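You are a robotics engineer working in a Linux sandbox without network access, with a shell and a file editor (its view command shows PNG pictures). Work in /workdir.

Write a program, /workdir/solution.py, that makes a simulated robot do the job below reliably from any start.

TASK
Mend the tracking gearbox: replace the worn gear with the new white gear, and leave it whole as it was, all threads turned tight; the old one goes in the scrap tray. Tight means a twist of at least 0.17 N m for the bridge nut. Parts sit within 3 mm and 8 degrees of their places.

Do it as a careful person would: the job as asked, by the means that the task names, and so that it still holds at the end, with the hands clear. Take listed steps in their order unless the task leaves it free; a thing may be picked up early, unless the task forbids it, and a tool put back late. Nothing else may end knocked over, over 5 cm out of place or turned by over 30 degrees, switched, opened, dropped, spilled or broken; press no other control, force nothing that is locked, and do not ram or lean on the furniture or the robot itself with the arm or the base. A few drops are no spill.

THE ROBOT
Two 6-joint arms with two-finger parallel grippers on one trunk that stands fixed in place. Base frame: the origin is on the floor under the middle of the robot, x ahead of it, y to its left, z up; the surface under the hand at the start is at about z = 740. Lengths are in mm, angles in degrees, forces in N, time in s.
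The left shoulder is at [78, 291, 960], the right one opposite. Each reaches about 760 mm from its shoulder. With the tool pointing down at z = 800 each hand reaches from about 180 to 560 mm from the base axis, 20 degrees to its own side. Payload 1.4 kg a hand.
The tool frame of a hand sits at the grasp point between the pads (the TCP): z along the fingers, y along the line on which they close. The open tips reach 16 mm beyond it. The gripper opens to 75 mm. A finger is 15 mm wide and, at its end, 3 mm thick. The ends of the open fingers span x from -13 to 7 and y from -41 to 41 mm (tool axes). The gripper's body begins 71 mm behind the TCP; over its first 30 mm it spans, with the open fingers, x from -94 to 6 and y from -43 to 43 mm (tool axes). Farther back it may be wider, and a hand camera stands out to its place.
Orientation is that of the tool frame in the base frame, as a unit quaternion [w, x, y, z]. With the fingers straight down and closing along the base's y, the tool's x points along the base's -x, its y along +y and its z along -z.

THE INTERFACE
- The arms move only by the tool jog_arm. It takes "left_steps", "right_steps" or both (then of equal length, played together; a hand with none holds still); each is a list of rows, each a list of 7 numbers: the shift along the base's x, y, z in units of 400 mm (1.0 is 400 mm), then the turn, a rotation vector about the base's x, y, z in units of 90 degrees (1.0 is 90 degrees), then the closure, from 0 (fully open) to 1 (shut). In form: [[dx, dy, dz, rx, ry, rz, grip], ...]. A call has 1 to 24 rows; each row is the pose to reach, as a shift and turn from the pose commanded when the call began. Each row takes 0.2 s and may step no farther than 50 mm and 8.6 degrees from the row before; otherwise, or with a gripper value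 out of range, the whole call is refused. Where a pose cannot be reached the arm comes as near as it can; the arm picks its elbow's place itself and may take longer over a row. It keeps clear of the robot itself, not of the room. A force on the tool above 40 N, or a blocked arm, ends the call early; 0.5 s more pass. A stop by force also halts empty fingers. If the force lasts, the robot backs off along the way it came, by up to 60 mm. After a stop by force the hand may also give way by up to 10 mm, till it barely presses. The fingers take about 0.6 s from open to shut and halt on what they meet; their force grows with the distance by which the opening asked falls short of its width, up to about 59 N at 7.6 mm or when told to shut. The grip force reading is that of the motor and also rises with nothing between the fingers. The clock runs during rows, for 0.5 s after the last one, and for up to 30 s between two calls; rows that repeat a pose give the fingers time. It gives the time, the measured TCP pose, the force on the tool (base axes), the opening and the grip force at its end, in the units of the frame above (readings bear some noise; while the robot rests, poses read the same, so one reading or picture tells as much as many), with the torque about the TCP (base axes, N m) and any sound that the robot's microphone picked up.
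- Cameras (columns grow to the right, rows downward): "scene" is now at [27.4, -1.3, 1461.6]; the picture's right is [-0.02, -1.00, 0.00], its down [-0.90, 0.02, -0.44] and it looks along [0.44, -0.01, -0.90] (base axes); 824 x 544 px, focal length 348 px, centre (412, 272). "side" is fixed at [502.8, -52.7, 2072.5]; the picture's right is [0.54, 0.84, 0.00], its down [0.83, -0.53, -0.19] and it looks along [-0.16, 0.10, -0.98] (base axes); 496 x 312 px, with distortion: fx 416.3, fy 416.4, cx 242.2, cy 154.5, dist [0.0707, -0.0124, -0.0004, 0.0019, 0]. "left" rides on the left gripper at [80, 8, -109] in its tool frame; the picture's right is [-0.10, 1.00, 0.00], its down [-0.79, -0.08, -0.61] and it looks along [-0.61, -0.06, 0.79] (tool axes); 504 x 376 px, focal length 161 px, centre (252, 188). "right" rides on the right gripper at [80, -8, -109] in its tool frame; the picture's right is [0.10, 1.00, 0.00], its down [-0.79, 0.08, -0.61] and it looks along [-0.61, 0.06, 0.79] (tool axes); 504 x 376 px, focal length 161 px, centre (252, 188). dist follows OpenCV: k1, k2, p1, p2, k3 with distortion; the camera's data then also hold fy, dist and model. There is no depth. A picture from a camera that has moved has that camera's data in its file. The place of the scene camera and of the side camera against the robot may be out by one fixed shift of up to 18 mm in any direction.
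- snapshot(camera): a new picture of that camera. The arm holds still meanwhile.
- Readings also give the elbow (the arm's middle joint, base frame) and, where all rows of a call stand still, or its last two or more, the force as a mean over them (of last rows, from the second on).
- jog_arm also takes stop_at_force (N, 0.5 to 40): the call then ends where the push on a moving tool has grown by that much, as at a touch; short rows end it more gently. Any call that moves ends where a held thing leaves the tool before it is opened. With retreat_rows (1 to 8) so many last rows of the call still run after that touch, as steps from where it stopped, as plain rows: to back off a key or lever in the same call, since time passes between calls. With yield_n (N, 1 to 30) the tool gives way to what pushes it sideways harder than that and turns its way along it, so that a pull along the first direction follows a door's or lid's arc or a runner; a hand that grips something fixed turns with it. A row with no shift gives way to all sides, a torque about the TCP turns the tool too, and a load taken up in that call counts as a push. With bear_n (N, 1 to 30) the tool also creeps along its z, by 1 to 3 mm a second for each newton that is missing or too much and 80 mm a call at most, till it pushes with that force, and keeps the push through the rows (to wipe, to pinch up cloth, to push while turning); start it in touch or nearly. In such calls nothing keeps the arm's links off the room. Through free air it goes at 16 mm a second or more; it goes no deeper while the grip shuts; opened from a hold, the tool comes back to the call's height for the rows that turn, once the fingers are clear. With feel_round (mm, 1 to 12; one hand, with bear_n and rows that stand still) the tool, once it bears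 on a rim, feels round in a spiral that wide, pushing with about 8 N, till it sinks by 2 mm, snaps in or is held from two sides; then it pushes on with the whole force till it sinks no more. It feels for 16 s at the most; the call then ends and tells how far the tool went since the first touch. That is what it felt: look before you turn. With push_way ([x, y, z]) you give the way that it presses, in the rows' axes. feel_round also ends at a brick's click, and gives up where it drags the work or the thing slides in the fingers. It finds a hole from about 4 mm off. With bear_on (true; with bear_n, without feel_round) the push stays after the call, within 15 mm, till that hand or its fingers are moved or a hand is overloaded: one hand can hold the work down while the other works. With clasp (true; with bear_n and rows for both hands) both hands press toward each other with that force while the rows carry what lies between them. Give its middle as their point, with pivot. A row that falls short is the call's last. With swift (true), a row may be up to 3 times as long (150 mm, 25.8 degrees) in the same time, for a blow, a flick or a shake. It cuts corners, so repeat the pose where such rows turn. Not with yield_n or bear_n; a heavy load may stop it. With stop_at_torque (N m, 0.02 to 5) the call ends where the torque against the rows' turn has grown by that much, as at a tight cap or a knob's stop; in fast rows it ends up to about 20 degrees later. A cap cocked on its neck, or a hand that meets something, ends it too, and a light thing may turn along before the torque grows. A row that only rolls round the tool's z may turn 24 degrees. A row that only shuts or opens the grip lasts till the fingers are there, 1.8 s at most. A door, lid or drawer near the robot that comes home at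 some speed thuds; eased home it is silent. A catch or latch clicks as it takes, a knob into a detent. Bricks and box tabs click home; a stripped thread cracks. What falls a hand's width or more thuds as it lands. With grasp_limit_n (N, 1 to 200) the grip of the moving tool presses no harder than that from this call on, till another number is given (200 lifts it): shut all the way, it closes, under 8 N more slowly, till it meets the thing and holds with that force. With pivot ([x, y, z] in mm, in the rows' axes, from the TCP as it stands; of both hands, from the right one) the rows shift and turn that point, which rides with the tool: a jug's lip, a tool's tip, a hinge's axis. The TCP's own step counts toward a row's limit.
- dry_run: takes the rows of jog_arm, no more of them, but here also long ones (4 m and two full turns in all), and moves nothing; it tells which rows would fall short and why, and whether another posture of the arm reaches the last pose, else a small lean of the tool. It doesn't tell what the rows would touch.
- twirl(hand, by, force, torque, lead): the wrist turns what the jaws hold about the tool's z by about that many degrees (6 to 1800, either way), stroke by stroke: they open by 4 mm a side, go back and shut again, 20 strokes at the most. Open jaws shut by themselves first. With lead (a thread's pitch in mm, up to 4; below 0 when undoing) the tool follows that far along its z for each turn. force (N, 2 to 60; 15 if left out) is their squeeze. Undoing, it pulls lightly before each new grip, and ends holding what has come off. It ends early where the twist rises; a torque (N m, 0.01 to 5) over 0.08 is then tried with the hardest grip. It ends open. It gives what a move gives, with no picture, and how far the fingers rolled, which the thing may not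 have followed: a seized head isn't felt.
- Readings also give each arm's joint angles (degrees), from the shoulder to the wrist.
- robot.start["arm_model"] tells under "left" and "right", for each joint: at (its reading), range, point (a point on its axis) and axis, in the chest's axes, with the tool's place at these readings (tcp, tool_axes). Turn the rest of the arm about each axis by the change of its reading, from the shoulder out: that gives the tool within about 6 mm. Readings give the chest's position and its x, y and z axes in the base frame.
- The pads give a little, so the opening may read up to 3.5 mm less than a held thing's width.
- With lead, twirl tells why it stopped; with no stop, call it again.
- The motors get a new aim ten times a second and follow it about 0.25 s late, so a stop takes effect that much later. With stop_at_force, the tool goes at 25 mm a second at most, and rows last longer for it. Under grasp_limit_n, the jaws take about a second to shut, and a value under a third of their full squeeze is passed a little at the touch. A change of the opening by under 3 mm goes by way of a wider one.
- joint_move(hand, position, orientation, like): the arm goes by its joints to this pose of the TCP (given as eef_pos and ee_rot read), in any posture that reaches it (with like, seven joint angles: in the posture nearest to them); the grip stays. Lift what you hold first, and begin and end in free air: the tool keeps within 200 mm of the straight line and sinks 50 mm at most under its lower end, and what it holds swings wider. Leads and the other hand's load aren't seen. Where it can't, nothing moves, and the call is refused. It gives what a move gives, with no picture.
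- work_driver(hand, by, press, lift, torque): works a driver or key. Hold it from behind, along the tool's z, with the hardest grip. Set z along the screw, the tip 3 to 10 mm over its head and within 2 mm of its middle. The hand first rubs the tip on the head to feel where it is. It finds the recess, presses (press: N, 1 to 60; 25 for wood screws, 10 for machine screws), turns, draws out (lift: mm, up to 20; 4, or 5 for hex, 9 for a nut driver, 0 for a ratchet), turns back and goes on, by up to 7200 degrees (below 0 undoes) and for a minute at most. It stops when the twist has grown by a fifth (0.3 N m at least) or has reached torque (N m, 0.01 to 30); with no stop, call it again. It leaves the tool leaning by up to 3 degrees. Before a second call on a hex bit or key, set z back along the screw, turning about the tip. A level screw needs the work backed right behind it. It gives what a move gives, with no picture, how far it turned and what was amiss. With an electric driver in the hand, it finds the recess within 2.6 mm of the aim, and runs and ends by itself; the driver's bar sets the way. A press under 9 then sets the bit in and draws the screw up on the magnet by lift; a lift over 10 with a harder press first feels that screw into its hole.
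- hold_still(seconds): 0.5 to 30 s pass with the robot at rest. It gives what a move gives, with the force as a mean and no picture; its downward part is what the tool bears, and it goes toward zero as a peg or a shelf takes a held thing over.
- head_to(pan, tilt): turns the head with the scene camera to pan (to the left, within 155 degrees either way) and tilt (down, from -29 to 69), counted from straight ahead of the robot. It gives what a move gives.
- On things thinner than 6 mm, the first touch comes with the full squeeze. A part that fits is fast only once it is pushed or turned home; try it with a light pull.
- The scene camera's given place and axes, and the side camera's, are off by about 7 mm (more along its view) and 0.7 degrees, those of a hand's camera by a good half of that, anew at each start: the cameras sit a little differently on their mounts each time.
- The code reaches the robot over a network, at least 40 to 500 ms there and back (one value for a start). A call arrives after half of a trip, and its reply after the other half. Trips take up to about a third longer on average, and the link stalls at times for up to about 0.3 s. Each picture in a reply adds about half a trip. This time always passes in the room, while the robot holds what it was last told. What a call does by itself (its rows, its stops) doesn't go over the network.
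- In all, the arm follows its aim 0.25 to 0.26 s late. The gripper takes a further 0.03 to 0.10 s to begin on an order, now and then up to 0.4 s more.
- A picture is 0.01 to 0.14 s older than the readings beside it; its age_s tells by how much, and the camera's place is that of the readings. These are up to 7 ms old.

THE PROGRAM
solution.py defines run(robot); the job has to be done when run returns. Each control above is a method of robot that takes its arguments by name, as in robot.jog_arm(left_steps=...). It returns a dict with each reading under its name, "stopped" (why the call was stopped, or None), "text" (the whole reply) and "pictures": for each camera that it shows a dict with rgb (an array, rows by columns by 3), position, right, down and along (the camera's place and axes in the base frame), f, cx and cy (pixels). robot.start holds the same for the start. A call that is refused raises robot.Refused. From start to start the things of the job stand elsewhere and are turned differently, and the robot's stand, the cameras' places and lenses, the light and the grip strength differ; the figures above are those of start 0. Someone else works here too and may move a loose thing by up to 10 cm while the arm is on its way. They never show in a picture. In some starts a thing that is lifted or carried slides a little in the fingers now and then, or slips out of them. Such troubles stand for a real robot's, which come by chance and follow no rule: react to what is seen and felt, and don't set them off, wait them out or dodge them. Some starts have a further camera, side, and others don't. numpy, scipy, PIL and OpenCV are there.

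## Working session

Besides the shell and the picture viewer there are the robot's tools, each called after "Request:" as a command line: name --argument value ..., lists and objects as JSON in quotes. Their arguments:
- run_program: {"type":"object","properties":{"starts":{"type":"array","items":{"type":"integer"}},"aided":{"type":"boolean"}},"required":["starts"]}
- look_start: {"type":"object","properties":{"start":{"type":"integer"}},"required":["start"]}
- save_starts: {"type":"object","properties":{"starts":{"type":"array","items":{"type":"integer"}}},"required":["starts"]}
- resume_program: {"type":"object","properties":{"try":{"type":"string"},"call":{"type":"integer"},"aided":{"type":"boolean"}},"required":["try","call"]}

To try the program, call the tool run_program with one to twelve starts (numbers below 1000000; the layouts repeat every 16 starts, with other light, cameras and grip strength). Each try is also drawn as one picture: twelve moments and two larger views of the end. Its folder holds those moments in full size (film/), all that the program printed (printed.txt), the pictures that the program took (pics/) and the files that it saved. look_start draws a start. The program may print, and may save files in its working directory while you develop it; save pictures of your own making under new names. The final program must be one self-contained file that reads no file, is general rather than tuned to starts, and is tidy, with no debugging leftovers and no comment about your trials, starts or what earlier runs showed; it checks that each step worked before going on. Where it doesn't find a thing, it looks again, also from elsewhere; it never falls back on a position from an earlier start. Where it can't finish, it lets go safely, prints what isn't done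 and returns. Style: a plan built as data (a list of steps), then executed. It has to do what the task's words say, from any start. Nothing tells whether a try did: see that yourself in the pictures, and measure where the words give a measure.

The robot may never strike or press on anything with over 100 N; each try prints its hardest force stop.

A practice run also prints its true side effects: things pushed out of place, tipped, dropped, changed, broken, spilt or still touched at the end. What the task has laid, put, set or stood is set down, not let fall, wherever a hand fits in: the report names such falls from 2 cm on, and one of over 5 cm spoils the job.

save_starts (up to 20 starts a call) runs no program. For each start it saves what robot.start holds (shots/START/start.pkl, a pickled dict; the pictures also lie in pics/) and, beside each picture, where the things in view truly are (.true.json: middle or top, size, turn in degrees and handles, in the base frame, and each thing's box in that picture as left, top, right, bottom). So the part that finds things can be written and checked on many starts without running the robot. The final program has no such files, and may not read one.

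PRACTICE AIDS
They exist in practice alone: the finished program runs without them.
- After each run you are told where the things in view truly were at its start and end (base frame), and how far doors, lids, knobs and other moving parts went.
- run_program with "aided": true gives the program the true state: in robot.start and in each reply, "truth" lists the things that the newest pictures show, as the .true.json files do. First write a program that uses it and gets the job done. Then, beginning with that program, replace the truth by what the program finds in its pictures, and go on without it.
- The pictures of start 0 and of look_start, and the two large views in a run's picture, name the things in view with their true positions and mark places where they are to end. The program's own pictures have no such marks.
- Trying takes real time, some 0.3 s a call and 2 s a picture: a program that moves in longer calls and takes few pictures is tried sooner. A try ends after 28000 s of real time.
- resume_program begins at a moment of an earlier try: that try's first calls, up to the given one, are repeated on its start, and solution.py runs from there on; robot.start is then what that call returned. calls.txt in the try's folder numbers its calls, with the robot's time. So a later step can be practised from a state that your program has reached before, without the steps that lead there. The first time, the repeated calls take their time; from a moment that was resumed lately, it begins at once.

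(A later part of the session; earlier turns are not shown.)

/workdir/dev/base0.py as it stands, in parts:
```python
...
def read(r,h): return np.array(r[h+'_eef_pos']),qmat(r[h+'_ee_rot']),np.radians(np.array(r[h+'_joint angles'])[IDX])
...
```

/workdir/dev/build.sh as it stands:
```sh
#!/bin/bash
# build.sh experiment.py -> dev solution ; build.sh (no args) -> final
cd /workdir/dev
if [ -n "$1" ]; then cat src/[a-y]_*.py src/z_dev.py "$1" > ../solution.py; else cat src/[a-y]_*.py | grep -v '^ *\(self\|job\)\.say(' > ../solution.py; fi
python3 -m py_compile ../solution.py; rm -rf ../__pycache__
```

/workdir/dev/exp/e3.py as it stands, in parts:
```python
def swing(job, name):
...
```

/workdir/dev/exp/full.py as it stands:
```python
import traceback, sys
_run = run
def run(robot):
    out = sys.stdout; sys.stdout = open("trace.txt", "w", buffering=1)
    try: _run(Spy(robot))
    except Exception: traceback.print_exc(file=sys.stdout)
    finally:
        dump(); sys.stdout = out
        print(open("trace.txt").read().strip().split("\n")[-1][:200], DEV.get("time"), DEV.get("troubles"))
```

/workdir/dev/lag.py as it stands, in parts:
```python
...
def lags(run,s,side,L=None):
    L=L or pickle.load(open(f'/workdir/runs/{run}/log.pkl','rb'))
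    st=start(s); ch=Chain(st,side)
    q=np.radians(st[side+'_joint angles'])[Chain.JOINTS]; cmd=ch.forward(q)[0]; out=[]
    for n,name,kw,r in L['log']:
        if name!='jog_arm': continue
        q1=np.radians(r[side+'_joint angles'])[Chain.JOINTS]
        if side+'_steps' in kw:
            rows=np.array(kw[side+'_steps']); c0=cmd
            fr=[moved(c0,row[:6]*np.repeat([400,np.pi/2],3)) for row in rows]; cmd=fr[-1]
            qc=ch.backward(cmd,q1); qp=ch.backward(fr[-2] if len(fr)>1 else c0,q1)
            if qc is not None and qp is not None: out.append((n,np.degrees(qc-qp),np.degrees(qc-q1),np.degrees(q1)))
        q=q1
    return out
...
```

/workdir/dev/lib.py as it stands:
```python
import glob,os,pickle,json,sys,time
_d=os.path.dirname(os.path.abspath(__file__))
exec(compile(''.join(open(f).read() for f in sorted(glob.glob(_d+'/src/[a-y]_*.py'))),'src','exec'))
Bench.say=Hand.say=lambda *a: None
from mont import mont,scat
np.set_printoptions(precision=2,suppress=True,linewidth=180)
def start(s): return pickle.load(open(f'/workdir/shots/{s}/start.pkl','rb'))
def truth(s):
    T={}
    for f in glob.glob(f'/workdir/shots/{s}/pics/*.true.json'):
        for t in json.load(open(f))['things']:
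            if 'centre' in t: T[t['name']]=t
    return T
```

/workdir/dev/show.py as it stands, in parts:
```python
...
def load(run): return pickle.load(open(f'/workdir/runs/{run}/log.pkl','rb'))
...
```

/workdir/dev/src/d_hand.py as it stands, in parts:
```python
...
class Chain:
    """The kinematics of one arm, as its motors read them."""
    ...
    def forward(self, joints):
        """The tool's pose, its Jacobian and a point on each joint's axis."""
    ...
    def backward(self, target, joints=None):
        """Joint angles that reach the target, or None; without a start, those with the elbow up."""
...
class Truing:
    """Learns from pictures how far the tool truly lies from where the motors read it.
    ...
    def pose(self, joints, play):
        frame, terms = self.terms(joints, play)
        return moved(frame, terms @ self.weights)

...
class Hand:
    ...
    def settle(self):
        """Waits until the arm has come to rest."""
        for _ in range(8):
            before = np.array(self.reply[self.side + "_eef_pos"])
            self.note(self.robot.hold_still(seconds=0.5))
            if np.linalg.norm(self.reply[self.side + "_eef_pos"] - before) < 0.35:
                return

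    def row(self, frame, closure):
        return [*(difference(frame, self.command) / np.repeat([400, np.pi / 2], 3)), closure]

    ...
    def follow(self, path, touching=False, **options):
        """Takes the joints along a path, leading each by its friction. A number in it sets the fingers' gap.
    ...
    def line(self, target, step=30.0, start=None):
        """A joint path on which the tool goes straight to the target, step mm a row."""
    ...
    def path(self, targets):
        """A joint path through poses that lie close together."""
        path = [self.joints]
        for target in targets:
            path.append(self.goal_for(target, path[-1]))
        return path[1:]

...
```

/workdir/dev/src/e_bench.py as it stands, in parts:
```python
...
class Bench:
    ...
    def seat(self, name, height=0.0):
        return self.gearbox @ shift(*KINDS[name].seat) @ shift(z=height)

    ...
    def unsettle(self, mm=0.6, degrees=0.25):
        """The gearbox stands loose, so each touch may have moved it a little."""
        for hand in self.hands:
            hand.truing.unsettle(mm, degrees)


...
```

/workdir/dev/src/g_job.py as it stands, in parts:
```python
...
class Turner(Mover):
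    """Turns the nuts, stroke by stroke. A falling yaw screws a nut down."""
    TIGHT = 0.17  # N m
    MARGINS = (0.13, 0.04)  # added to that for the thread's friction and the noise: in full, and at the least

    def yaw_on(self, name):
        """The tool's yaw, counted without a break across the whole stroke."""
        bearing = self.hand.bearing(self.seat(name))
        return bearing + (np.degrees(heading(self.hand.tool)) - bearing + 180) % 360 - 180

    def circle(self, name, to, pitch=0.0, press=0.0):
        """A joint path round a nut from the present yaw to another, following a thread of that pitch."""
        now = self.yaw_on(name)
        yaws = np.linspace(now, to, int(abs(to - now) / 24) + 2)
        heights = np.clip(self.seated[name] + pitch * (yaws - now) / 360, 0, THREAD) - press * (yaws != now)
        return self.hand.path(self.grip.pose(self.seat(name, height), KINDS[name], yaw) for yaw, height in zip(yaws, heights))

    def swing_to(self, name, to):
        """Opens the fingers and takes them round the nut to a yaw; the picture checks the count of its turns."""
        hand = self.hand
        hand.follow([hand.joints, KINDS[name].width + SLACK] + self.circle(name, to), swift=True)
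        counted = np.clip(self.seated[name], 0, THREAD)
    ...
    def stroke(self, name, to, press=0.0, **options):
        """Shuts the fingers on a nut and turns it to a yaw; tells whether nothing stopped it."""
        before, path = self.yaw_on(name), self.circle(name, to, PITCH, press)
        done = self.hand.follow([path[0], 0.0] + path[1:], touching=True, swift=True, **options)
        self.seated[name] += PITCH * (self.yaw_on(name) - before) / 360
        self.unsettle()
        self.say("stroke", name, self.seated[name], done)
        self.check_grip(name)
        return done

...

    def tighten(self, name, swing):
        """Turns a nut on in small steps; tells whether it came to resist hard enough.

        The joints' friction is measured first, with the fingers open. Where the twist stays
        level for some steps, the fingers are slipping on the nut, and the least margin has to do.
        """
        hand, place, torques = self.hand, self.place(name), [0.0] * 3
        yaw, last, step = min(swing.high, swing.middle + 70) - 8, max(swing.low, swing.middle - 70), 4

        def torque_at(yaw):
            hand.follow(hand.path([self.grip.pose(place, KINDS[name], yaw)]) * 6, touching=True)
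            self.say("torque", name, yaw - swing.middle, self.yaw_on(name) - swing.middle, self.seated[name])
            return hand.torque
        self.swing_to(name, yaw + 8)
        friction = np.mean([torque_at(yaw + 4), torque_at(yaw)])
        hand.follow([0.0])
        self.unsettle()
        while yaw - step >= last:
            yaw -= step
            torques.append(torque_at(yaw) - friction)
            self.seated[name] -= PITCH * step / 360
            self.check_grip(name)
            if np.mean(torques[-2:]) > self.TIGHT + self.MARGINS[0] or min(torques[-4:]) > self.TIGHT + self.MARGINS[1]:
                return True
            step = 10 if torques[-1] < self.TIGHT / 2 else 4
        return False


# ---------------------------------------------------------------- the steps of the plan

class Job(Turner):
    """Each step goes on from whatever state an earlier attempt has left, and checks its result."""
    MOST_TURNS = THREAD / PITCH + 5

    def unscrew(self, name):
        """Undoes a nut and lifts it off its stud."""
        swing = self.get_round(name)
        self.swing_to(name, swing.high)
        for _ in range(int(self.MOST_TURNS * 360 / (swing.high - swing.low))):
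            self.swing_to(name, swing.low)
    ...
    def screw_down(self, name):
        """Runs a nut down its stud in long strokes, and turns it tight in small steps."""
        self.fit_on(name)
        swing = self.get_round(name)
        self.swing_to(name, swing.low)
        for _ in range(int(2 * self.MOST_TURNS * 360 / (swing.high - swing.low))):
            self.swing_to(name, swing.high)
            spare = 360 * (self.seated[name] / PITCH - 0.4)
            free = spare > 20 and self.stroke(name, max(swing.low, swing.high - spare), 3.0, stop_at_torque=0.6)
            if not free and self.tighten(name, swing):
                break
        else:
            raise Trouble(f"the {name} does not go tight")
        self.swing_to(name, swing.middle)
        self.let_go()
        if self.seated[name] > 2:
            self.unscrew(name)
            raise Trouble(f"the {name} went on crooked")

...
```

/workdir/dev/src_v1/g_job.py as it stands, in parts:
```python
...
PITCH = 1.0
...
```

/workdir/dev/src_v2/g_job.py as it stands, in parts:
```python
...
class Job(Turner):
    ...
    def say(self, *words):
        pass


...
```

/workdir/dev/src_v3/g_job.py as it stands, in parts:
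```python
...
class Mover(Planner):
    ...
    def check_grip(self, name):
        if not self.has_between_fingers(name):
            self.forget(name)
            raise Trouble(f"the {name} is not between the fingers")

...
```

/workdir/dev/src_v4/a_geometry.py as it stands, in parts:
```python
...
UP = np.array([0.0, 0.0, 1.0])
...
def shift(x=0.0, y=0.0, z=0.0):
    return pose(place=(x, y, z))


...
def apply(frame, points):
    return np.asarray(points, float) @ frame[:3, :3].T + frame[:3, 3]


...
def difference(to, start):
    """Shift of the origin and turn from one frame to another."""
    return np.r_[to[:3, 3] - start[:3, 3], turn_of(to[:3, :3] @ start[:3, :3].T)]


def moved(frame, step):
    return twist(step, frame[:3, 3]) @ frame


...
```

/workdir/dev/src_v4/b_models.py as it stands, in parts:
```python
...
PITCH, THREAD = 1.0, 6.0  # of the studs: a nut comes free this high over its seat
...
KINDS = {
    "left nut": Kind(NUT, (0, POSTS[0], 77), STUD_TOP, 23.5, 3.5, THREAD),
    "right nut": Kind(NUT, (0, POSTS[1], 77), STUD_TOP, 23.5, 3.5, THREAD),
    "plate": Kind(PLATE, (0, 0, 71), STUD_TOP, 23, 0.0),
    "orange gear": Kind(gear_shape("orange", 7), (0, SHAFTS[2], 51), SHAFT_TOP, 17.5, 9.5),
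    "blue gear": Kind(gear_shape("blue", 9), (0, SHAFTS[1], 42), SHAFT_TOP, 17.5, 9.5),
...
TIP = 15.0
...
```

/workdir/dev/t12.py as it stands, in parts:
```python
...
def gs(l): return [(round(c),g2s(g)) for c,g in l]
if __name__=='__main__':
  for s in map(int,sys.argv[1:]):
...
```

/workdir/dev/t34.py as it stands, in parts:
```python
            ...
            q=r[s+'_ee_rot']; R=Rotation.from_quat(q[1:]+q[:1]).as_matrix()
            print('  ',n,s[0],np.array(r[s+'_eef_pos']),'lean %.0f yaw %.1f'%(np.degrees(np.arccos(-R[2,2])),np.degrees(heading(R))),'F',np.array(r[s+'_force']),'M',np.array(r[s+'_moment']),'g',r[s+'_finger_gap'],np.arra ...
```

```bash
cd /workdir/dev; cat > t35.py <<'EOF'
from lib import *
def collect(run,s):
    L=pickle.load(open(f'/workdir/runs/{run}/log.pkl','rb'))['log']; out=[]
    st=start(s%16)
    for side in ('left','right'):
        ch=Chain(st,side); tr=Truing(ch); cmd=None; seg=0; dirn=np.zeros(6); qc=None
        for n,name,kw,r in L:
            if name=='dry_run' or side+'_joint angles' not in r: continue
            q=np.radians(r[side+'_joint angles'])[Chain.JOINTS]
            if name=='jog_arm' and side+'_steps' in kw:
                if cmd is None:
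                    rows=np.array(kw[side+'_steps']); cmd='x'
                    first=True
                rows=np.array(kw[side+'_steps'])
                if isinstance(cmd,str):
                    # start pose from the previous reply or assume
                    cmd=ch.forward(prevq)[0] if prevq is not None else None
                    if cmd is None: continue
                fr=[moved(cmd,row[:6]*np.repeat([400,np.pi/2],3)) for row in rows]
                qq=qc if qc is not None else q
                for f in fr:
                    qn=ch.backward(f,qq)
                    if qn is None: break
                    dirn=np.where(np.abs(qn-qq)>np.radians(.3),np.sign(qn-qq),dirn); qq=qn
                cmd=fr[-1]; qc=qq
                if r.get('stopped'): cmd=ch.forward(q)[0]; qc=q; seg+=1
            elif name=='hold_still' and qc is not None:
                frame,jac,points=ch.forward(q); ends=np.vstack([points,frame[:3,3]]); load=np.zeros(6)
                for mass,a,b in Truing.LINKS:
                    lever=(ends[a]+ends[b])/2-points
                    load[:a+1]-=0.00981*mass*np.sum(jac[3:].T*np.cross(lever,UP),1)[:a+1]
                out.append((side,seg,n,np.degrees(qc-q),dirn.copy(),load,np.degrees(q),difference(frame,cmd)))
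            if cmd is None: prevq=q
        prevq=None
    return out
EOF
python3 - <<'EOF'
import pickle,glob
L=pickle.load(open('/workdir/runs/016_start35/log.pkl','rb'))['log']
print(len(L)); print([(n,name,list(kw)) for n,name,kw,r in L[:6]])
print(L[0][3].keys())
EOF
grep -n "torque right nut" ../runs/016_start35/trace.txt | head -12; ls ../runs/016_start35 | head -30
```

```text
857
[(1, 'jog_arm', ['left_steps']), (2, 'hold_still', ['seconds']), (3, 'jog_arm', ['right_steps']), (4, 'hold_still', ['seconds']), (5, 'snapshot', ['camera']), (6, 'jog_arm', ['left_steps'])]
dict_keys(['stopped', 'time', 'left_eef_pos', 'left_ee_rot', 'left_force', 'left_moment', 'left_finger_gap', 'left_gripper_force', 'left_joint angles', 'left_elbow', 'right_eef_pos', 'right_ee_rot', 'right_force', 'right_moment', 'right_finger_gap', 'right_gripper_force', 'right_joint angles', 'right_elbow', "left joints allow a turn about the tool's z of", 'chest position', 'chest axes', 'head pan, tilt', 'truth', 'pictures'])
538:  834 torque right nut 56.0 55.78 0.4 L gap 37.2 Fz 0 Mz 0.04 | true [   1 -105   85] yaw 93 tilt 0 err [-1.  -0.  -0.2] mytilt 0.0
539:  835 torque right nut 52.0 52.2 0.4 L gap 37.2 Fz 1 Mz 0.02 | true [   1 -105   85] yaw 93 tilt 0 err [-1.  -0.  -0.2] mytilt 0.0
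540:  837 torque right nut 48.0 48.54 0.4 L gap 23.4 Fz 1 Mz 0.29 | true [   1 -105   85] yaw 92 tilt 0 err [-1.  -0.  -0.2] mytilt 0.0
541:  838 torque right nut 44.0 45.86 0.39 L gap 23.2 Fz 1 Mz 0.48 | true [   1 -105   85] yaw 90 tilt 0 err [-1.  -0.  -0.2] mytilt 0.0
calls.txt
film
film.png
log.pkl
pics
printed.txt
solution.py
state_144.pkl
state_223.pkl
state_246.pkl
state_269.pkl
state_293.pkl
state_321.pkl
state_378.pkl
state_412.pkl
state_482.pkl
state_5.pkl
state_514.pkl
state_545.pkl
state_679.pkl
state_729.pkl
state_846.pkl
state_852.pkl
state_857.pkl
trace.txt
```

```bash
cd /workdir/dev; cat > t35.py <<'EOF'
from lib import *
def collect(run,s):
    L=pickle.load(open(f'/workdir/runs/{run}/log.pkl','rb'))['log']; out=[]
    st=start(s%16)
    for side in ('left','right'):
        ch=Chain(st,side); seg=0; dirn=np.zeros(6)
        qc=np.radians((st if side=='left' else L[0][3])[side+'_joint angles'])[Chain.JOINTS]; cmd=ch.forward(qc)[0]
        moved_last=False
        for k,(n,name,kw,r) in enumerate(L):
            if name=='dry_run' or side+'_joint angles' not in r: continue
            q=np.radians(r[side+'_joint angles'])[Chain.JOINTS]
            if name=='jog_arm':
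                moved_last=side+'_steps' in kw
                if not moved_last: continue
                rows=np.array(kw[side+'_steps'])
                fr=[moved(cmd,row[:6]*np.repeat([400,np.pi/2],3)) for row in rows]
                qq=qc
                for f in fr:
                    qn=ch.backward(f,qq)
                    if qn is None: break
                    dirn=np.where(np.abs(qn-qq)>np.radians(.15),np.sign(qn-qq),dirn); qq=qn
                cmd=fr[-1]; qc=qq; sw=bool(kw.get('swift'))
                if r.get('stopped'): cmd=ch.forward(q)[0]; qc=q; seg+=1
            elif name=='hold_still' and moved_last and L[k+1][1]!='hold_still':
                frame,jac,points=ch.forward(q); ends=np.vstack([points,frame[:3,3]]); load=np.zeros(6)
                for mass,a,b in Truing.LINKS:
                    lever=(ends[a]+ends[b])/2-points
                    load[:a+1]-=0.00981*mass*np.sum(jac[3:].T*np.cross(lever,UP),1)[:a+1]
                out.append(dict(side=side,seg=seg,n=n,lag=np.degrees(qc-q),dirn=dirn.copy(),load=load,q=np.degrees(q),d=difference(frame,cmd),sw=sw,gap=r[side+'_finger_gap'],pos=frame[:3,3]))
    return out
if __name__=='__main__':
  for s in (35,36,48):
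    O=collect(f'016_start{s}',s)
    for side in ('left','right'):
        o=[x for x in O if x['side']==side and x['seg']==0]
        if len(o)<20: continue
        lag=np.array([x['lag'] for x in o]); D=np.array([x['dirn'] for x in o]); Ld=np.array([x['load'] for x in o])
        print(s,side,len(o),'segs',max(x['seg'] for x in O if x['side']==side))
        for j in range(1,5):
            A=np.c_[np.ones(len(o)),D[:,j],Ld[:,j]]; w=np.linalg.lstsq(A,lag[:,j],rcond=None)[0]
            A0=A[:,:2]; w0=np.linalg.lstsq(A0,lag[:,j],rcond=None)[0]
            print('  J',j,w,'res %.2f'%np.std(lag[:,j]-A@w),'noload %.2f'%np.std(lag[:,j]-A0@w0),'load range',Ld[:,j].min().round(1),Ld[:,j].max().round(1))
    if s==35:
        for x in O:
            if x['sw'] and x['n']>735: print(x['n'],x['side'],x['seg'],'lag',x['lag'],'dir',x['dirn'],'d',x['d'][:3],'q',x['q'].round(0))
EOF
timeout 500 python3 -u t35.py
```

```text
Traceback (most recent call last):
  File "/workdir/dev/t35.py", line 33, in <module>
    O=collect(f'016_start{s}',s)
  File "/workdir/dev/t35.py", line 24, in collect
    elif name=='hold_still' and moved_last and L[k+1][1]!='hold_still':
                                               ~^^^^^
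IndexError: list index out of range
```

```bash
cd /workdir/dev; sed -i "s/and L\[k+1\]\[1\]!='hold_still'/and (k+1==len(L) or L[k+1][1]!='hold_still')/" t35.py; timeout 500 python3 -u t35.py
```

```text
35 left 191 segs 0
  J 1 [-7.41  0.35  0.64] res 1.84 noload 2.09 load range 2.2 13.3
  J 2 [ 6.37  2.16 -2.81] res 2.44 noload 2.63 load range 4.2 6.5
  J 3 [8.38 1.08 0.2 ] res 1.24 noload 1.25 load range 0.2 1.4
  J 4 [ 0.01  0.19 -0.59] res 0.17 noload 0.19 load range -0.3 0.3
35 right 21 segs 0
  J 1 [ 1.03  0.75 -0.1 ] res 0.18 noload 0.32 load range 2.4 12.6
  J 2 [ 2.42  0.21 -0.45] res 0.41 noload 0.43 load range 5.1 5.9
  J 3 [ 0.03  0.23 -0.16] res 0.28 noload 0.28 load range 0.2 0.8
  J 4 [0.07 0.16 1.38] res 0.17 noload 0.17 load range -0.1 0.1
741 left 0 lag [ -0.08   2.28 -12.23  10.37  -0.43  -0.44] dir [-1.  1. -1.  1. -1. -1.] d [ -1.98   1.35 -34.7 ] q [ 28.  57.  49.  54.  62. -59.]
745 left 0 lag [  0.22   3.96 -15.44  11.97   0.3    0.15] dir [ 1.  1. -1.  1.  1.  1.] d [ -0.22   1.86 -33.84] q [ 39.  60.  43.  59. 119.  65.]
750 left 0 lag [  0.23   3.92 -15.58  12.21   0.5    0.48] dir [ 1.  1. -1.  1.  1.  1.] d [ -1.15   2.09 -35.11] q [ 39.  59.  45.  58. 119.  65.]
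755 left 0 lag [  0.19   3.57 -14.85  11.54   0.4    0.3 ] dir [ 1.  1. -1.  1.  1.  1.] d [ -1.53   2.29 -35.07] q [ 39.  60.  45.  58. 119.  65.]
760 left 0 lag [  0.27   3.36 -14.25  11.24   0.5    0.32] dir [ 1.  1. -1.  1.  1.  1.] d [ -0.77   2.29 -34.24] q [ 39.  60.  44.  58. 119.  65.]
765 left 0 lag [  0.29   3.44 -14.81  11.59   0.41   0.21] dir [ 1.  1. -1.  1.  1.  1.] d [ -1.19   3.16 -36.08] q [ 39.  59.  45.  58. 119.  65.]
770 left 0 lag [  0.3    3.54 -14.6   11.47   0.59   0.21] dir [ 1.  1. -1.  1.  1.  1.] d [ -0.99   2.49 -34.25] q [ 39.  59.  45.  58. 119.  65.]
775 left 0 lag [  0.28   3.5  -14.2   11.43   0.43   0.2 ] dir [ 1.  1. -1.  1.  1.  1.] d [  0.11   1.88 -32.44] q [ 39.  59.  45.  58. 119.  65.]
780 left 0 lag [  0.18   3.58 -14.97  11.7    0.31   0.28] dir [ 1.  1. -1.  1.  1.  1.] d [ -2.03   2.82 -35.56] q [ 39.  59.  46.  57. 119.  65.]
785 left 0 lag [  0.27   3.73 -14.91  11.84   0.38   0.21] dir [ 1.  1. -1.  1.  1.  1.] d [ -0.68   2.64 -33.69] q [ 39.  59.  46.  57. 119.  65.]
790 left 0 lag [  0.37   3.45 -14.43  11.4    0.67   0.25] dir [ 1.  1. -1.  1.  1.  1.] d [ -0.7    2.84 -34.3 ] q [ 39.  60.  45.  58. 119.  65.]
795 left 0 lag [  0.23   3.39 -14.44  11.38   0.44   0.38] dir [ 1.  1. -1.  1.  1.  1.] d [ -1.43   2.57 -34.79] q [ 39.  60.  45.  58. 119.  65.]
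800 left 0 lag [  0.31   3.49 -14.73  11.81   0.32   0.16] dir [ 1.  1. -1.  1.  1.  1.] d [ -0.33   3.04 -34.9 ] q [ 39.  59.  46.  57. 119.  65.]
805 left 0 lag [  0.23   3.26 -13.92  11.07   0.48   0.34] dir [ 1.  1. -1.  1.  1.  1.] d [ -1.15   2.16 -33.6 ] q [ 39.  60.  45.  58. 119.  65.]
810 left 0 lag [  0.2    2.84 -13.26  10.61   0.29  -0.05] dir [ 1.  1. -1.  1.  1.  1.] d [ -0.92   2.15 -34.29] q [ 39.  60.  45.  58. 119.  66.]
814 left 0 lag [  0.3    2.82 -13.15  10.68   0.46   0.3 ] dir [ 1.  1. -1.  1.  1.  1.] d [ -0.44   2.57 -34.01] q [ 39.  60.  45.  58. 119.  65.]
819 left 0 lag [  0.3    3.23 -13.98  11.38   0.38   0.25] dir [ 1.  1. -1.  1.  1.  1.] d [ -0.26   2.62 -33.91] q [ 39.  59.  46.  57. 119.  65.]
824 left 0 lag [  0.41   3.3  -14.13  11.51   0.57   0.34] dir [ 1.  1. -1.  1.  1.  1.] d [  0.04   3.1  -34.01] q [ 39.  59.  46.  57. 119.  65.]
829 left 0 lag [  0.34   2.77 -13.38  11.06   0.41   0.28] dir [ 1.  1. -1.  1.  1.  1.] d [  0.22   2.72 -35.24] q [ 39.  60.  45.  57. 119.  65.]
832 left 0 lag [  0.18   3.16 -14.09  11.34   0.14   0.04] dir [-1.  1. -1.  1. -1.  1.] d [ -0.73   2.32 -34.9 ] q [ 39.  60.  45.  57. 119.  66.]
841 left 0 lag [-0.03 -2.42 -5.02  6.71 -0.12 -0.58] dir [-1. -1.  1. -1. -1. -1.] d [ -1.84   0.79 -40.89] q [33. 44. 76. 24. 91.  3.]
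36 left 175 segs 0
  J 1 [ 4.91  0.96 -0.3 ] res 1.00 noload 1.12 load range 2.1 13.3
  J 2 [-5.25  0.11  1.5 ] res 1.29 noload 1.40 load range 3.9 6.4
  J 3 [-4.59  0.44 -0.83] res 1.07 noload 1.09 load range 0.1 1.3
  J 4 [ 0.4   0.31 -0.43] res 0.45 noload 0.45 load range -0.1 0.1
48 left 132 segs 0
  J 1 [0.41 0.72 0.9 ] res 1.53 noload 2.09 load range 2.4 12.8
  J 2 [23.96  0.46 -6.52] res 6.01 noload 6.48 load range 3.4 5.8
  J 3 [-3.36  0.31 12.27] res 3.43 noload 3.96 load range -0.0 0.8
  J 4 [0.35 0.21 3.22] res 0.46 noload 0.48 load range -0.1 0.1
48 right 38 segs 1
  J 1 [ 0.57  0.65 -0.06] res 0.20 noload 0.23 load range 2.4 11.2
  J 2 [-2.15  0.35  0.39] res 0.34 noload 0.35 load range 4.3 5.7
  J 3 [ 0.06  0.22 -0.34] res 0.24 noload 0.24 load range 0.1 0.8
  J 4 [0.03 0.31 0.22] res 0.13 noload 0.13 load range -0.1 0.1
```

```bash
cd /workdir/dev; cat > t36.py <<'EOF'
from lib import *
import re
for run in sys.argv[1:]:
    L={n:(name,kw,r) for n,name,kw,r in pickle.load(open(f'/workdir/runs/{run}/log.pkl','rb'))['log']}
    last=None; line=[]
    for l in open(f'/workdir/runs/{run}/trace.txt'):
        m=re.match(r'\s+(\d+) torque (\w+) nut (\S+) (\S+) (\S+) ([LR]) gap (\S+)',l)
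        if not m: continue
        n=int(m[1]); side={'L':'left','R':'right'}[m[6]]; r=L[n][2]
        q=r[side+'_ee_rot']; R=Rotation.from_quat(np.r_[q[1:],q[0]]).as_matrix(); lean=np.degrees(np.arccos(-R[2,2]))
        lever=-R@np.array([1-lean/12,0,15])/1000
        F=np.array(r[side+'_force']); M=r[side+'_moment'][2]
        if last is not None and n>last+2: print(run[4:],' '.join(line)); line=[]
        if not line: line=['%s %s lean %d count %s:'%(m[2],m[6],lean,m[5])]
        line.append('%s%.2f/%.2f'%('o' if float(m[7])>30 else '',M,M+np.cross(lever,F)[2])); last=n
    print(run[4:],' '.join(line))
EOF
timeout 500 python3 -u t36.py 016_start35 016_start36 016_start43 016_start48 016_start34 016_start40 016_start41 016_start45
```

```text
start35 left L lean 10 count 0.4: o0.05/0.05 o0.04/0.03 0.10/0.09 0.09/0.08 0.06/0.06 0.09/0.09 0.10/0.10 0.11/0.11 0.09/0.09 0.08/0.08 0.05/0.05 0.08/0.08 0.06/0.06 0.10/0.10 0.08/0.07
start35 left L lean 10 count 0.06: o0.04/0.03 o0.07/0.06 0.04/0.04 0.04/0.03 0.08/0.07 0.05/0.04 0.06/0.05 0.03/0.03 0.06/0.06 0.06/0.06 0.06/0.06 0.09/0.09 0.13/0.13 0.15/0.15 0.20/0.19 0.28/0.28 0.31/0.30 0.34/0.33
start35 left L lean 10 count -0.3: o0.04/0.04 o0.09/0.09 0.33/0.32 0.40/0.39 0.35/0.36
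start35 right L lean 33 count 0.4: o0.04/0.12 o0.02/0.07 0.29/0.35 0.48/0.55
start36 left L lean 9 count 0.45: o0.04/0.04 o0.04/0.04 0.10/0.10 0.08/0.07 0.08/0.08 0.06/0.06 0.09/0.09 0.07/0.07 0.10/0.10 0.05/0.05 0.06/0.06 0.10/0.09 0.09/0.08 0.08/0.07 0.10/0.09
start36 left L lean 9 count 0.11: o0.03/0.02 o-0.01/-0.01 0.08/0.08 0.10/0.09 0.02/0.01 0.12/0.12 0.07/0.07 0.08/0.07 0.13/0.13 0.24/0.24 0.21/0.21 0.29/0.29 0.38/0.38
start36 right L lean 17 count 0.4: o0.04/0.07 o0.03/0.06 0.15/0.16 0.13/0.15 0.17/0.18 0.19/0.20 0.23/0.25 0.48/0.50
start43 left L lean 5 count 0.45: o0.03/0.02 o0.05/0.05 0.08/0.08 0.03/0.03 0.07/0.07 0.07/0.07 0.14/0.14 0.07/0.07 0.07/0.07 0.02/0.02 0.08/0.08 0.09/0.10 0.06/0.06 0.05/0.05 0.06/0.05 0.07/0.06
start43 left L lean 5 count 0.09: o0.05/0.04 o-0.01/-0.01 0.08/0.08 0.07/0.06 0.13/0.13 0.10/0.10 0.09/0.09 0.14/0.14 0.23/0.23 0.27/0.27 0.31/0.31 0.37/0.37
start43 right R lean 34 count 0.4: o0.01/0.11 o0.06/0.12 0.30/0.36 0.43/0.48
start48 left L lean 6 count 0.45: o0.03/0.03 o0.03/0.03 0.06/0.05 0.06/0.06 0.06/0.06 0.08/0.08 0.08/0.08 0.06/0.06 0.07/0.07 0.06/0.06 0.07/0.07 0.08/0.08 0.09/0.09 0.05/0.04 0.05/0.05
start48 left L lean 6 count 0.11: o0.05/0.05 o0.03/0.03 0.05/0.05 0.03/0.03 0.08/0.08 0.05/0.05 0.08/0.08 0.15/0.15 0.19/0.19 0.21/0.21 0.27/0.27 0.33/0.33 0.40/0.40
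start48 right R lean 8 count 2.08: o0.01/0.01 o0.01/0.00 0.03/0.03 0.02/0.02 0.06/0.05 0.06/0.06 0.06/0.06 0.06/0.06 0.04/0.04 0.08/0.08 0.02/0.02 0.04/0.04 0.02/0.01 0.04/0.04 0.07/0.06
start48 right R lean 8 count 0.4: o-0.01/-0.01 o0.05/0.04 0.03/0.04 0.09/0.09 0.07/0.07 0.06/0.06 0.09/0.09 0.06/0.06 0.07/0.07 0.05/0.05 0.04/0.04 0.07/0.07 0.11/0.10 0.10/0.09 0.09/0.09 0.05/0.04
start48 right R lean 8 count 0.05: o-0.03/-0.03 o0.02/0.02 0.01/0.01 0.11/0.10 0.07/0.07 0.13/0.13 0.18/0.18 0.21/0.21 0.30/0.30 0.32/0.32
start34 left L lean 8 count 0.45: o0.00/0.00 o0.04/0.04 0.06/0.05 0.08/0.07 0.06/0.06 0.06/0.05 0.08/0.08 0.09/0.09 0.11/0.11 0.08/0.07 0.06/0.06 0.06/0.06 0.10/0.10 0.11/0.10 0.08/0.07 0.06/0.06 0.06/0.05
start34 left L lean 8 count 0.09: o0.02/0.02 o0.01/0.00 0.03/0.02 0.06/0.05 0.07/0.07 0.12/0.12 0.16/0.16 0.24/0.24 0.26/0.26 0.32/0.33 0.34/0.34
start34 right R lean 8 count 0.4: o0.04/0.04 o0.06/0.05 0.05/0.05 0.08/0.07 0.04/0.04 0.06/0.06 0.02/0.02 0.07/0.07 0.08/0.08 0.09/0.09 0.06/0.06 0.09/0.09 0.07/0.06 0.06/0.05 0.08/0.08
start34 right R lean 8 count 0.06: o0.02/0.01 o0.04/0.04 0.02/0.02 0.06/0.05 0.10/0.10 0.23/0.23 0.22/0.22 0.27/0.27 0.30/0.30 0.42/0.42
start40 left L lean 7 count 1.07: o0.02/0.02 o0.01/0.01 0.07/0.07 0.08/0.08 0.09/0.09 0.10/0.10 0.09/0.09 0.08/0.08 0.06/0.06 0.04/0.04 0.10/0.10 0.10/0.10 0.10/0.10 0.06/0.06 0.07/0.07 0.05/0.05 0.06/0.06 0.06/0.06
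start40 left L lean 7 count 0.4: o0.04/0.04 o0.02/0.03 0.09/0.08 0.08/0.08 0.04/0.04 0.05/0.05 0.07/0.07 0.07/0.07 0.08/0.08 0.04/0.04 0.10/0.10 0.10/0.10 0.06/0.06 0.05/0.05 0.04/0.04
start40 left L lean 7 count 0.06: o0.03/0.02 o0.02/0.02 0.03/0.04 0.10/0.10 0.10/0.10 0.17/0.17 0.24/0.24 0.30/0.30 0.34/0.34 0.42/0.42
start40 right L lean 7 count 0.45: o0.04/0.04 o0.01/0.00 0.10/0.09 0.05/0.05 0.05/0.05 0.03/0.03 0.08/0.08 0.07/0.07 0.07/0.07 0.06/0.06 0.06/0.06 0.09/0.09 0.03/0.03 0.09/0.09 0.05/0.05
start40 right L lean 7 count 0.11: o-0.02/-0.02 o0.05/0.05 0.07/0.06 0.08/0.08 0.05/0.05 0.07/0.07 0.13/0.13 0.13/0.13 0.18/0.18 0.21/0.21 0.25/0.25 0.30/0.30 0.40/0.40
start41 left L lean 6 count 0.45: o0.03/0.03 o0.00/-0.01 0.01/0.01 0.02/0.02 0.03/0.03 0.10/0.10 0.02/0.02 0.02/0.02 0.05/0.05 0.07/0.07 0.02/0.02 0.01/0.01 0.04/0.04 0.04/0.04 0.03/0.02 0.06/0.06
start41 left L lean 6 count 0.09: o0.01/0.01 o0.01/0.01 0.07/0.07 0.06/0.06 0.07/0.07 0.07/0.07 0.08/0.08 0.19/0.19 0.27/0.27 0.30/0.30 0.36/0.36
start41 right R lean 9 count 0.4: o0.02/0.01 o0.05/0.05 0.09/0.09 0.04/0.02 0.06/0.05 0.08/0.08 0.09/0.09 0.07/0.07 0.10/0.10 0.09/0.09 0.07/0.07 0.06/0.06 0.06/0.06 0.10/0.10 0.07/0.07
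start41 right R lean 10 count 0.06: o0.04/0.03 o0.05/0.04 0.03/0.03 0.10/0.09 0.11/0.10 0.22/0.22 0.25/0.25 0.34/0.34 0.40/0.40
start45 left L lean 8 count 0.45: o0.06/0.06 o0.03/0.02 0.04/0.04 0.07/0.07 0.10/0.10 0.07/0.06 0.11/0.11 0.08/0.08 0.09/0.09 0.08/0.08 0.07/0.07 0.09/0.09 0.07/0.07 0.08/0.08 0.08/0.08
start45 left L lean 8 count 0.11: o0.05/0.05 o0.01/0.00 0.06/0.05 0.10/0.09 0.10/0.09 0.07/0.07 0.14/0.14 0.15/0.15 0.15/0.15 0.21/0.21 0.27/0.27 0.38/0.38 0.40/0.40
start45 right R lean 10 count 1.61: o0.03/0.03 o0.04/0.04 0.10/0.09 0.05/0.05 0.04/0.03 0.09/0.09 0.08/0.08 0.07/0.07 0.05/0.05 0.06/0.06 0.07/0.07 0.07/0.07 0.08/0.08 0.09/0.09 0.09/0.09
start45 right R lean 10 count 0.4: o0.04/0.04 o0.02/0.01 0.04/0.03 0.05/0.05 0.06/0.05 0.08/0.07 0.07/0.06 0.05/0.05 0.10/0.10 0.08/0.08 0.08/0.08 0.06/0.06 0.07/0.07 0.07/0.06 0.04/0.04
start45 right R lean 10 count 0.06: o0.04/0.05 o0.05/0.04 0.05/0.04 0.04/0.04 0.11/0.11 0.23/0.22 0.29/0.28 0.32/0.33 0.32/0.32 0.38/0.39
```

```bash
cd /workdir/dev; python3 - <<'EOF'
p='src/g_job.py'; s=open(p).read()
s=s.replace('''    MARGINS = (0.13, 0.04)  # added to that for the thread's friction and the noise: in full, and at the least
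''','''    MARGINS = (0.13, 0.04)  # added to that for the thread's friction and the noise: in full, and at the least
    OFF_PLATE = 5.2  # the fingertips keep this high over the plate, as their rubbing would feel like a tight nut

    def tips_over_plate(self, name, tool):
        return apply(tool, (7, 0, TIP))[2] - self.seat(name)[2, 3]

    def round_nut(self, name, height, yaw):
        """The tool's pose for turning a nut that stands at a height on its stud."""
        target = self.grip.pose(self.seat(name, np.clip(height, 0, THREAD)), KINDS[name], yaw)
        return shift(z=max(0, self.OFF_PLATE - self.tips_over_plate(name, target))) @ target
''')
s=s.replace('''        yaws = np.linspace(now, to, int(abs(to - now) / 24) + 2)
        heights = np.clip(self.seated[name] + pitch * (yaws - now) / 360, 0, THREAD) - press * (yaws != now)
        return self.hand.path(self.grip.pose(self.seat(name, height), KINDS[name], yaw) for yaw, height in zip(yaws, heights))
''','''        return self.hand.path(
            shift(z=-press * (yaw != now)) @ self.round_nut(name, self.seated[name] + pitch * (yaw - now) / 360, yaw)
            for yaw in np.linspace(now, to, int(abs(to - now) / 24) + 2))
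''')
a=s.index('    def tighten(self'); b=s.index('# ---------------------------------------------------------------- the steps of the plan')
s=s[:a]+'''    def tighten(self, name, swing):
        """Turns a nut on in small steps; tells whether it came to resist hard enough.

        The first steps, with the fingers open, measure the joints' friction and set the hand's height. Where the
        twist stays level for some steps, the fingers are slipping on the nut, and the least margin has to do.
        """
        hand, frictions, torques = self.hand, [], [0.0] * 3
        yaw, last, step = min(swing.high, swing.middle + 70), max(swing.low, swing.middle - 70), 4

        def torque_at(yaw, touching):
            hand.follow(hand.path([self.round_nut(name, self.seated[name], yaw)]) * 6, touching)
            self.say("torque", name, yaw - swing.middle, self.yaw_on(name) - swing.middle, self.seated[name], "tips", self.tips_over_plate(name, hand.tool))
            return hand.torque
        self.swing_to(name, yaw)
        hand.landings = 0
        for count in range(6):
            yaw -= step
            frictions.append(torque_at(yaw, False))
            if count and abs(difference(self.round_nut(name, self.seated[name], yaw), hand.tool)[2]) < 1.8:
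                break
        hand.follow([0.0])
        self.unsettle()
        while yaw - step >= last:
            yaw -= step
            torques.append(torque_at(yaw, True) - np.mean(frictions[-2:]))
            self.seated[name] -= PITCH * step / 360
            self.check_grip(name)
            if np.mean(torques[-2:]) > self.TIGHT + self.MARGINS[0] or min(torques[-4:]) > self.TIGHT + self.MARGINS[1]:
                return self.tips_over_plate(name, hand.tool) > 2
            step = 10 if torques[-1] < self.TIGHT / 2 else 4
        return False

    def goes_tight(self, name, swing):
        """Tightens a nut; if it resists sooner than the count of its turns says, it must do so in another grip too."""
        return self.tighten(name, swing) and (
            self.seated[name] < 0.15 * PITCH or self.tighten(name, swing._replace(high=swing.middle + 10)))


'''+s[b:]
s=s.replace("if not free and self.tighten(name, swing):","if not free and self.goes_tight(name, swing):")
s=s.replace('''self.say("stroke", name, self.seated[name], done)''','''self.say("stroke", name, self.seated[name], done, "tips", self.tips_over_plate(name, self.hand.tool))''')
open(p,'w').write(s)
EOF
./build.sh exp/full.py && echo built
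```

```text
built
```

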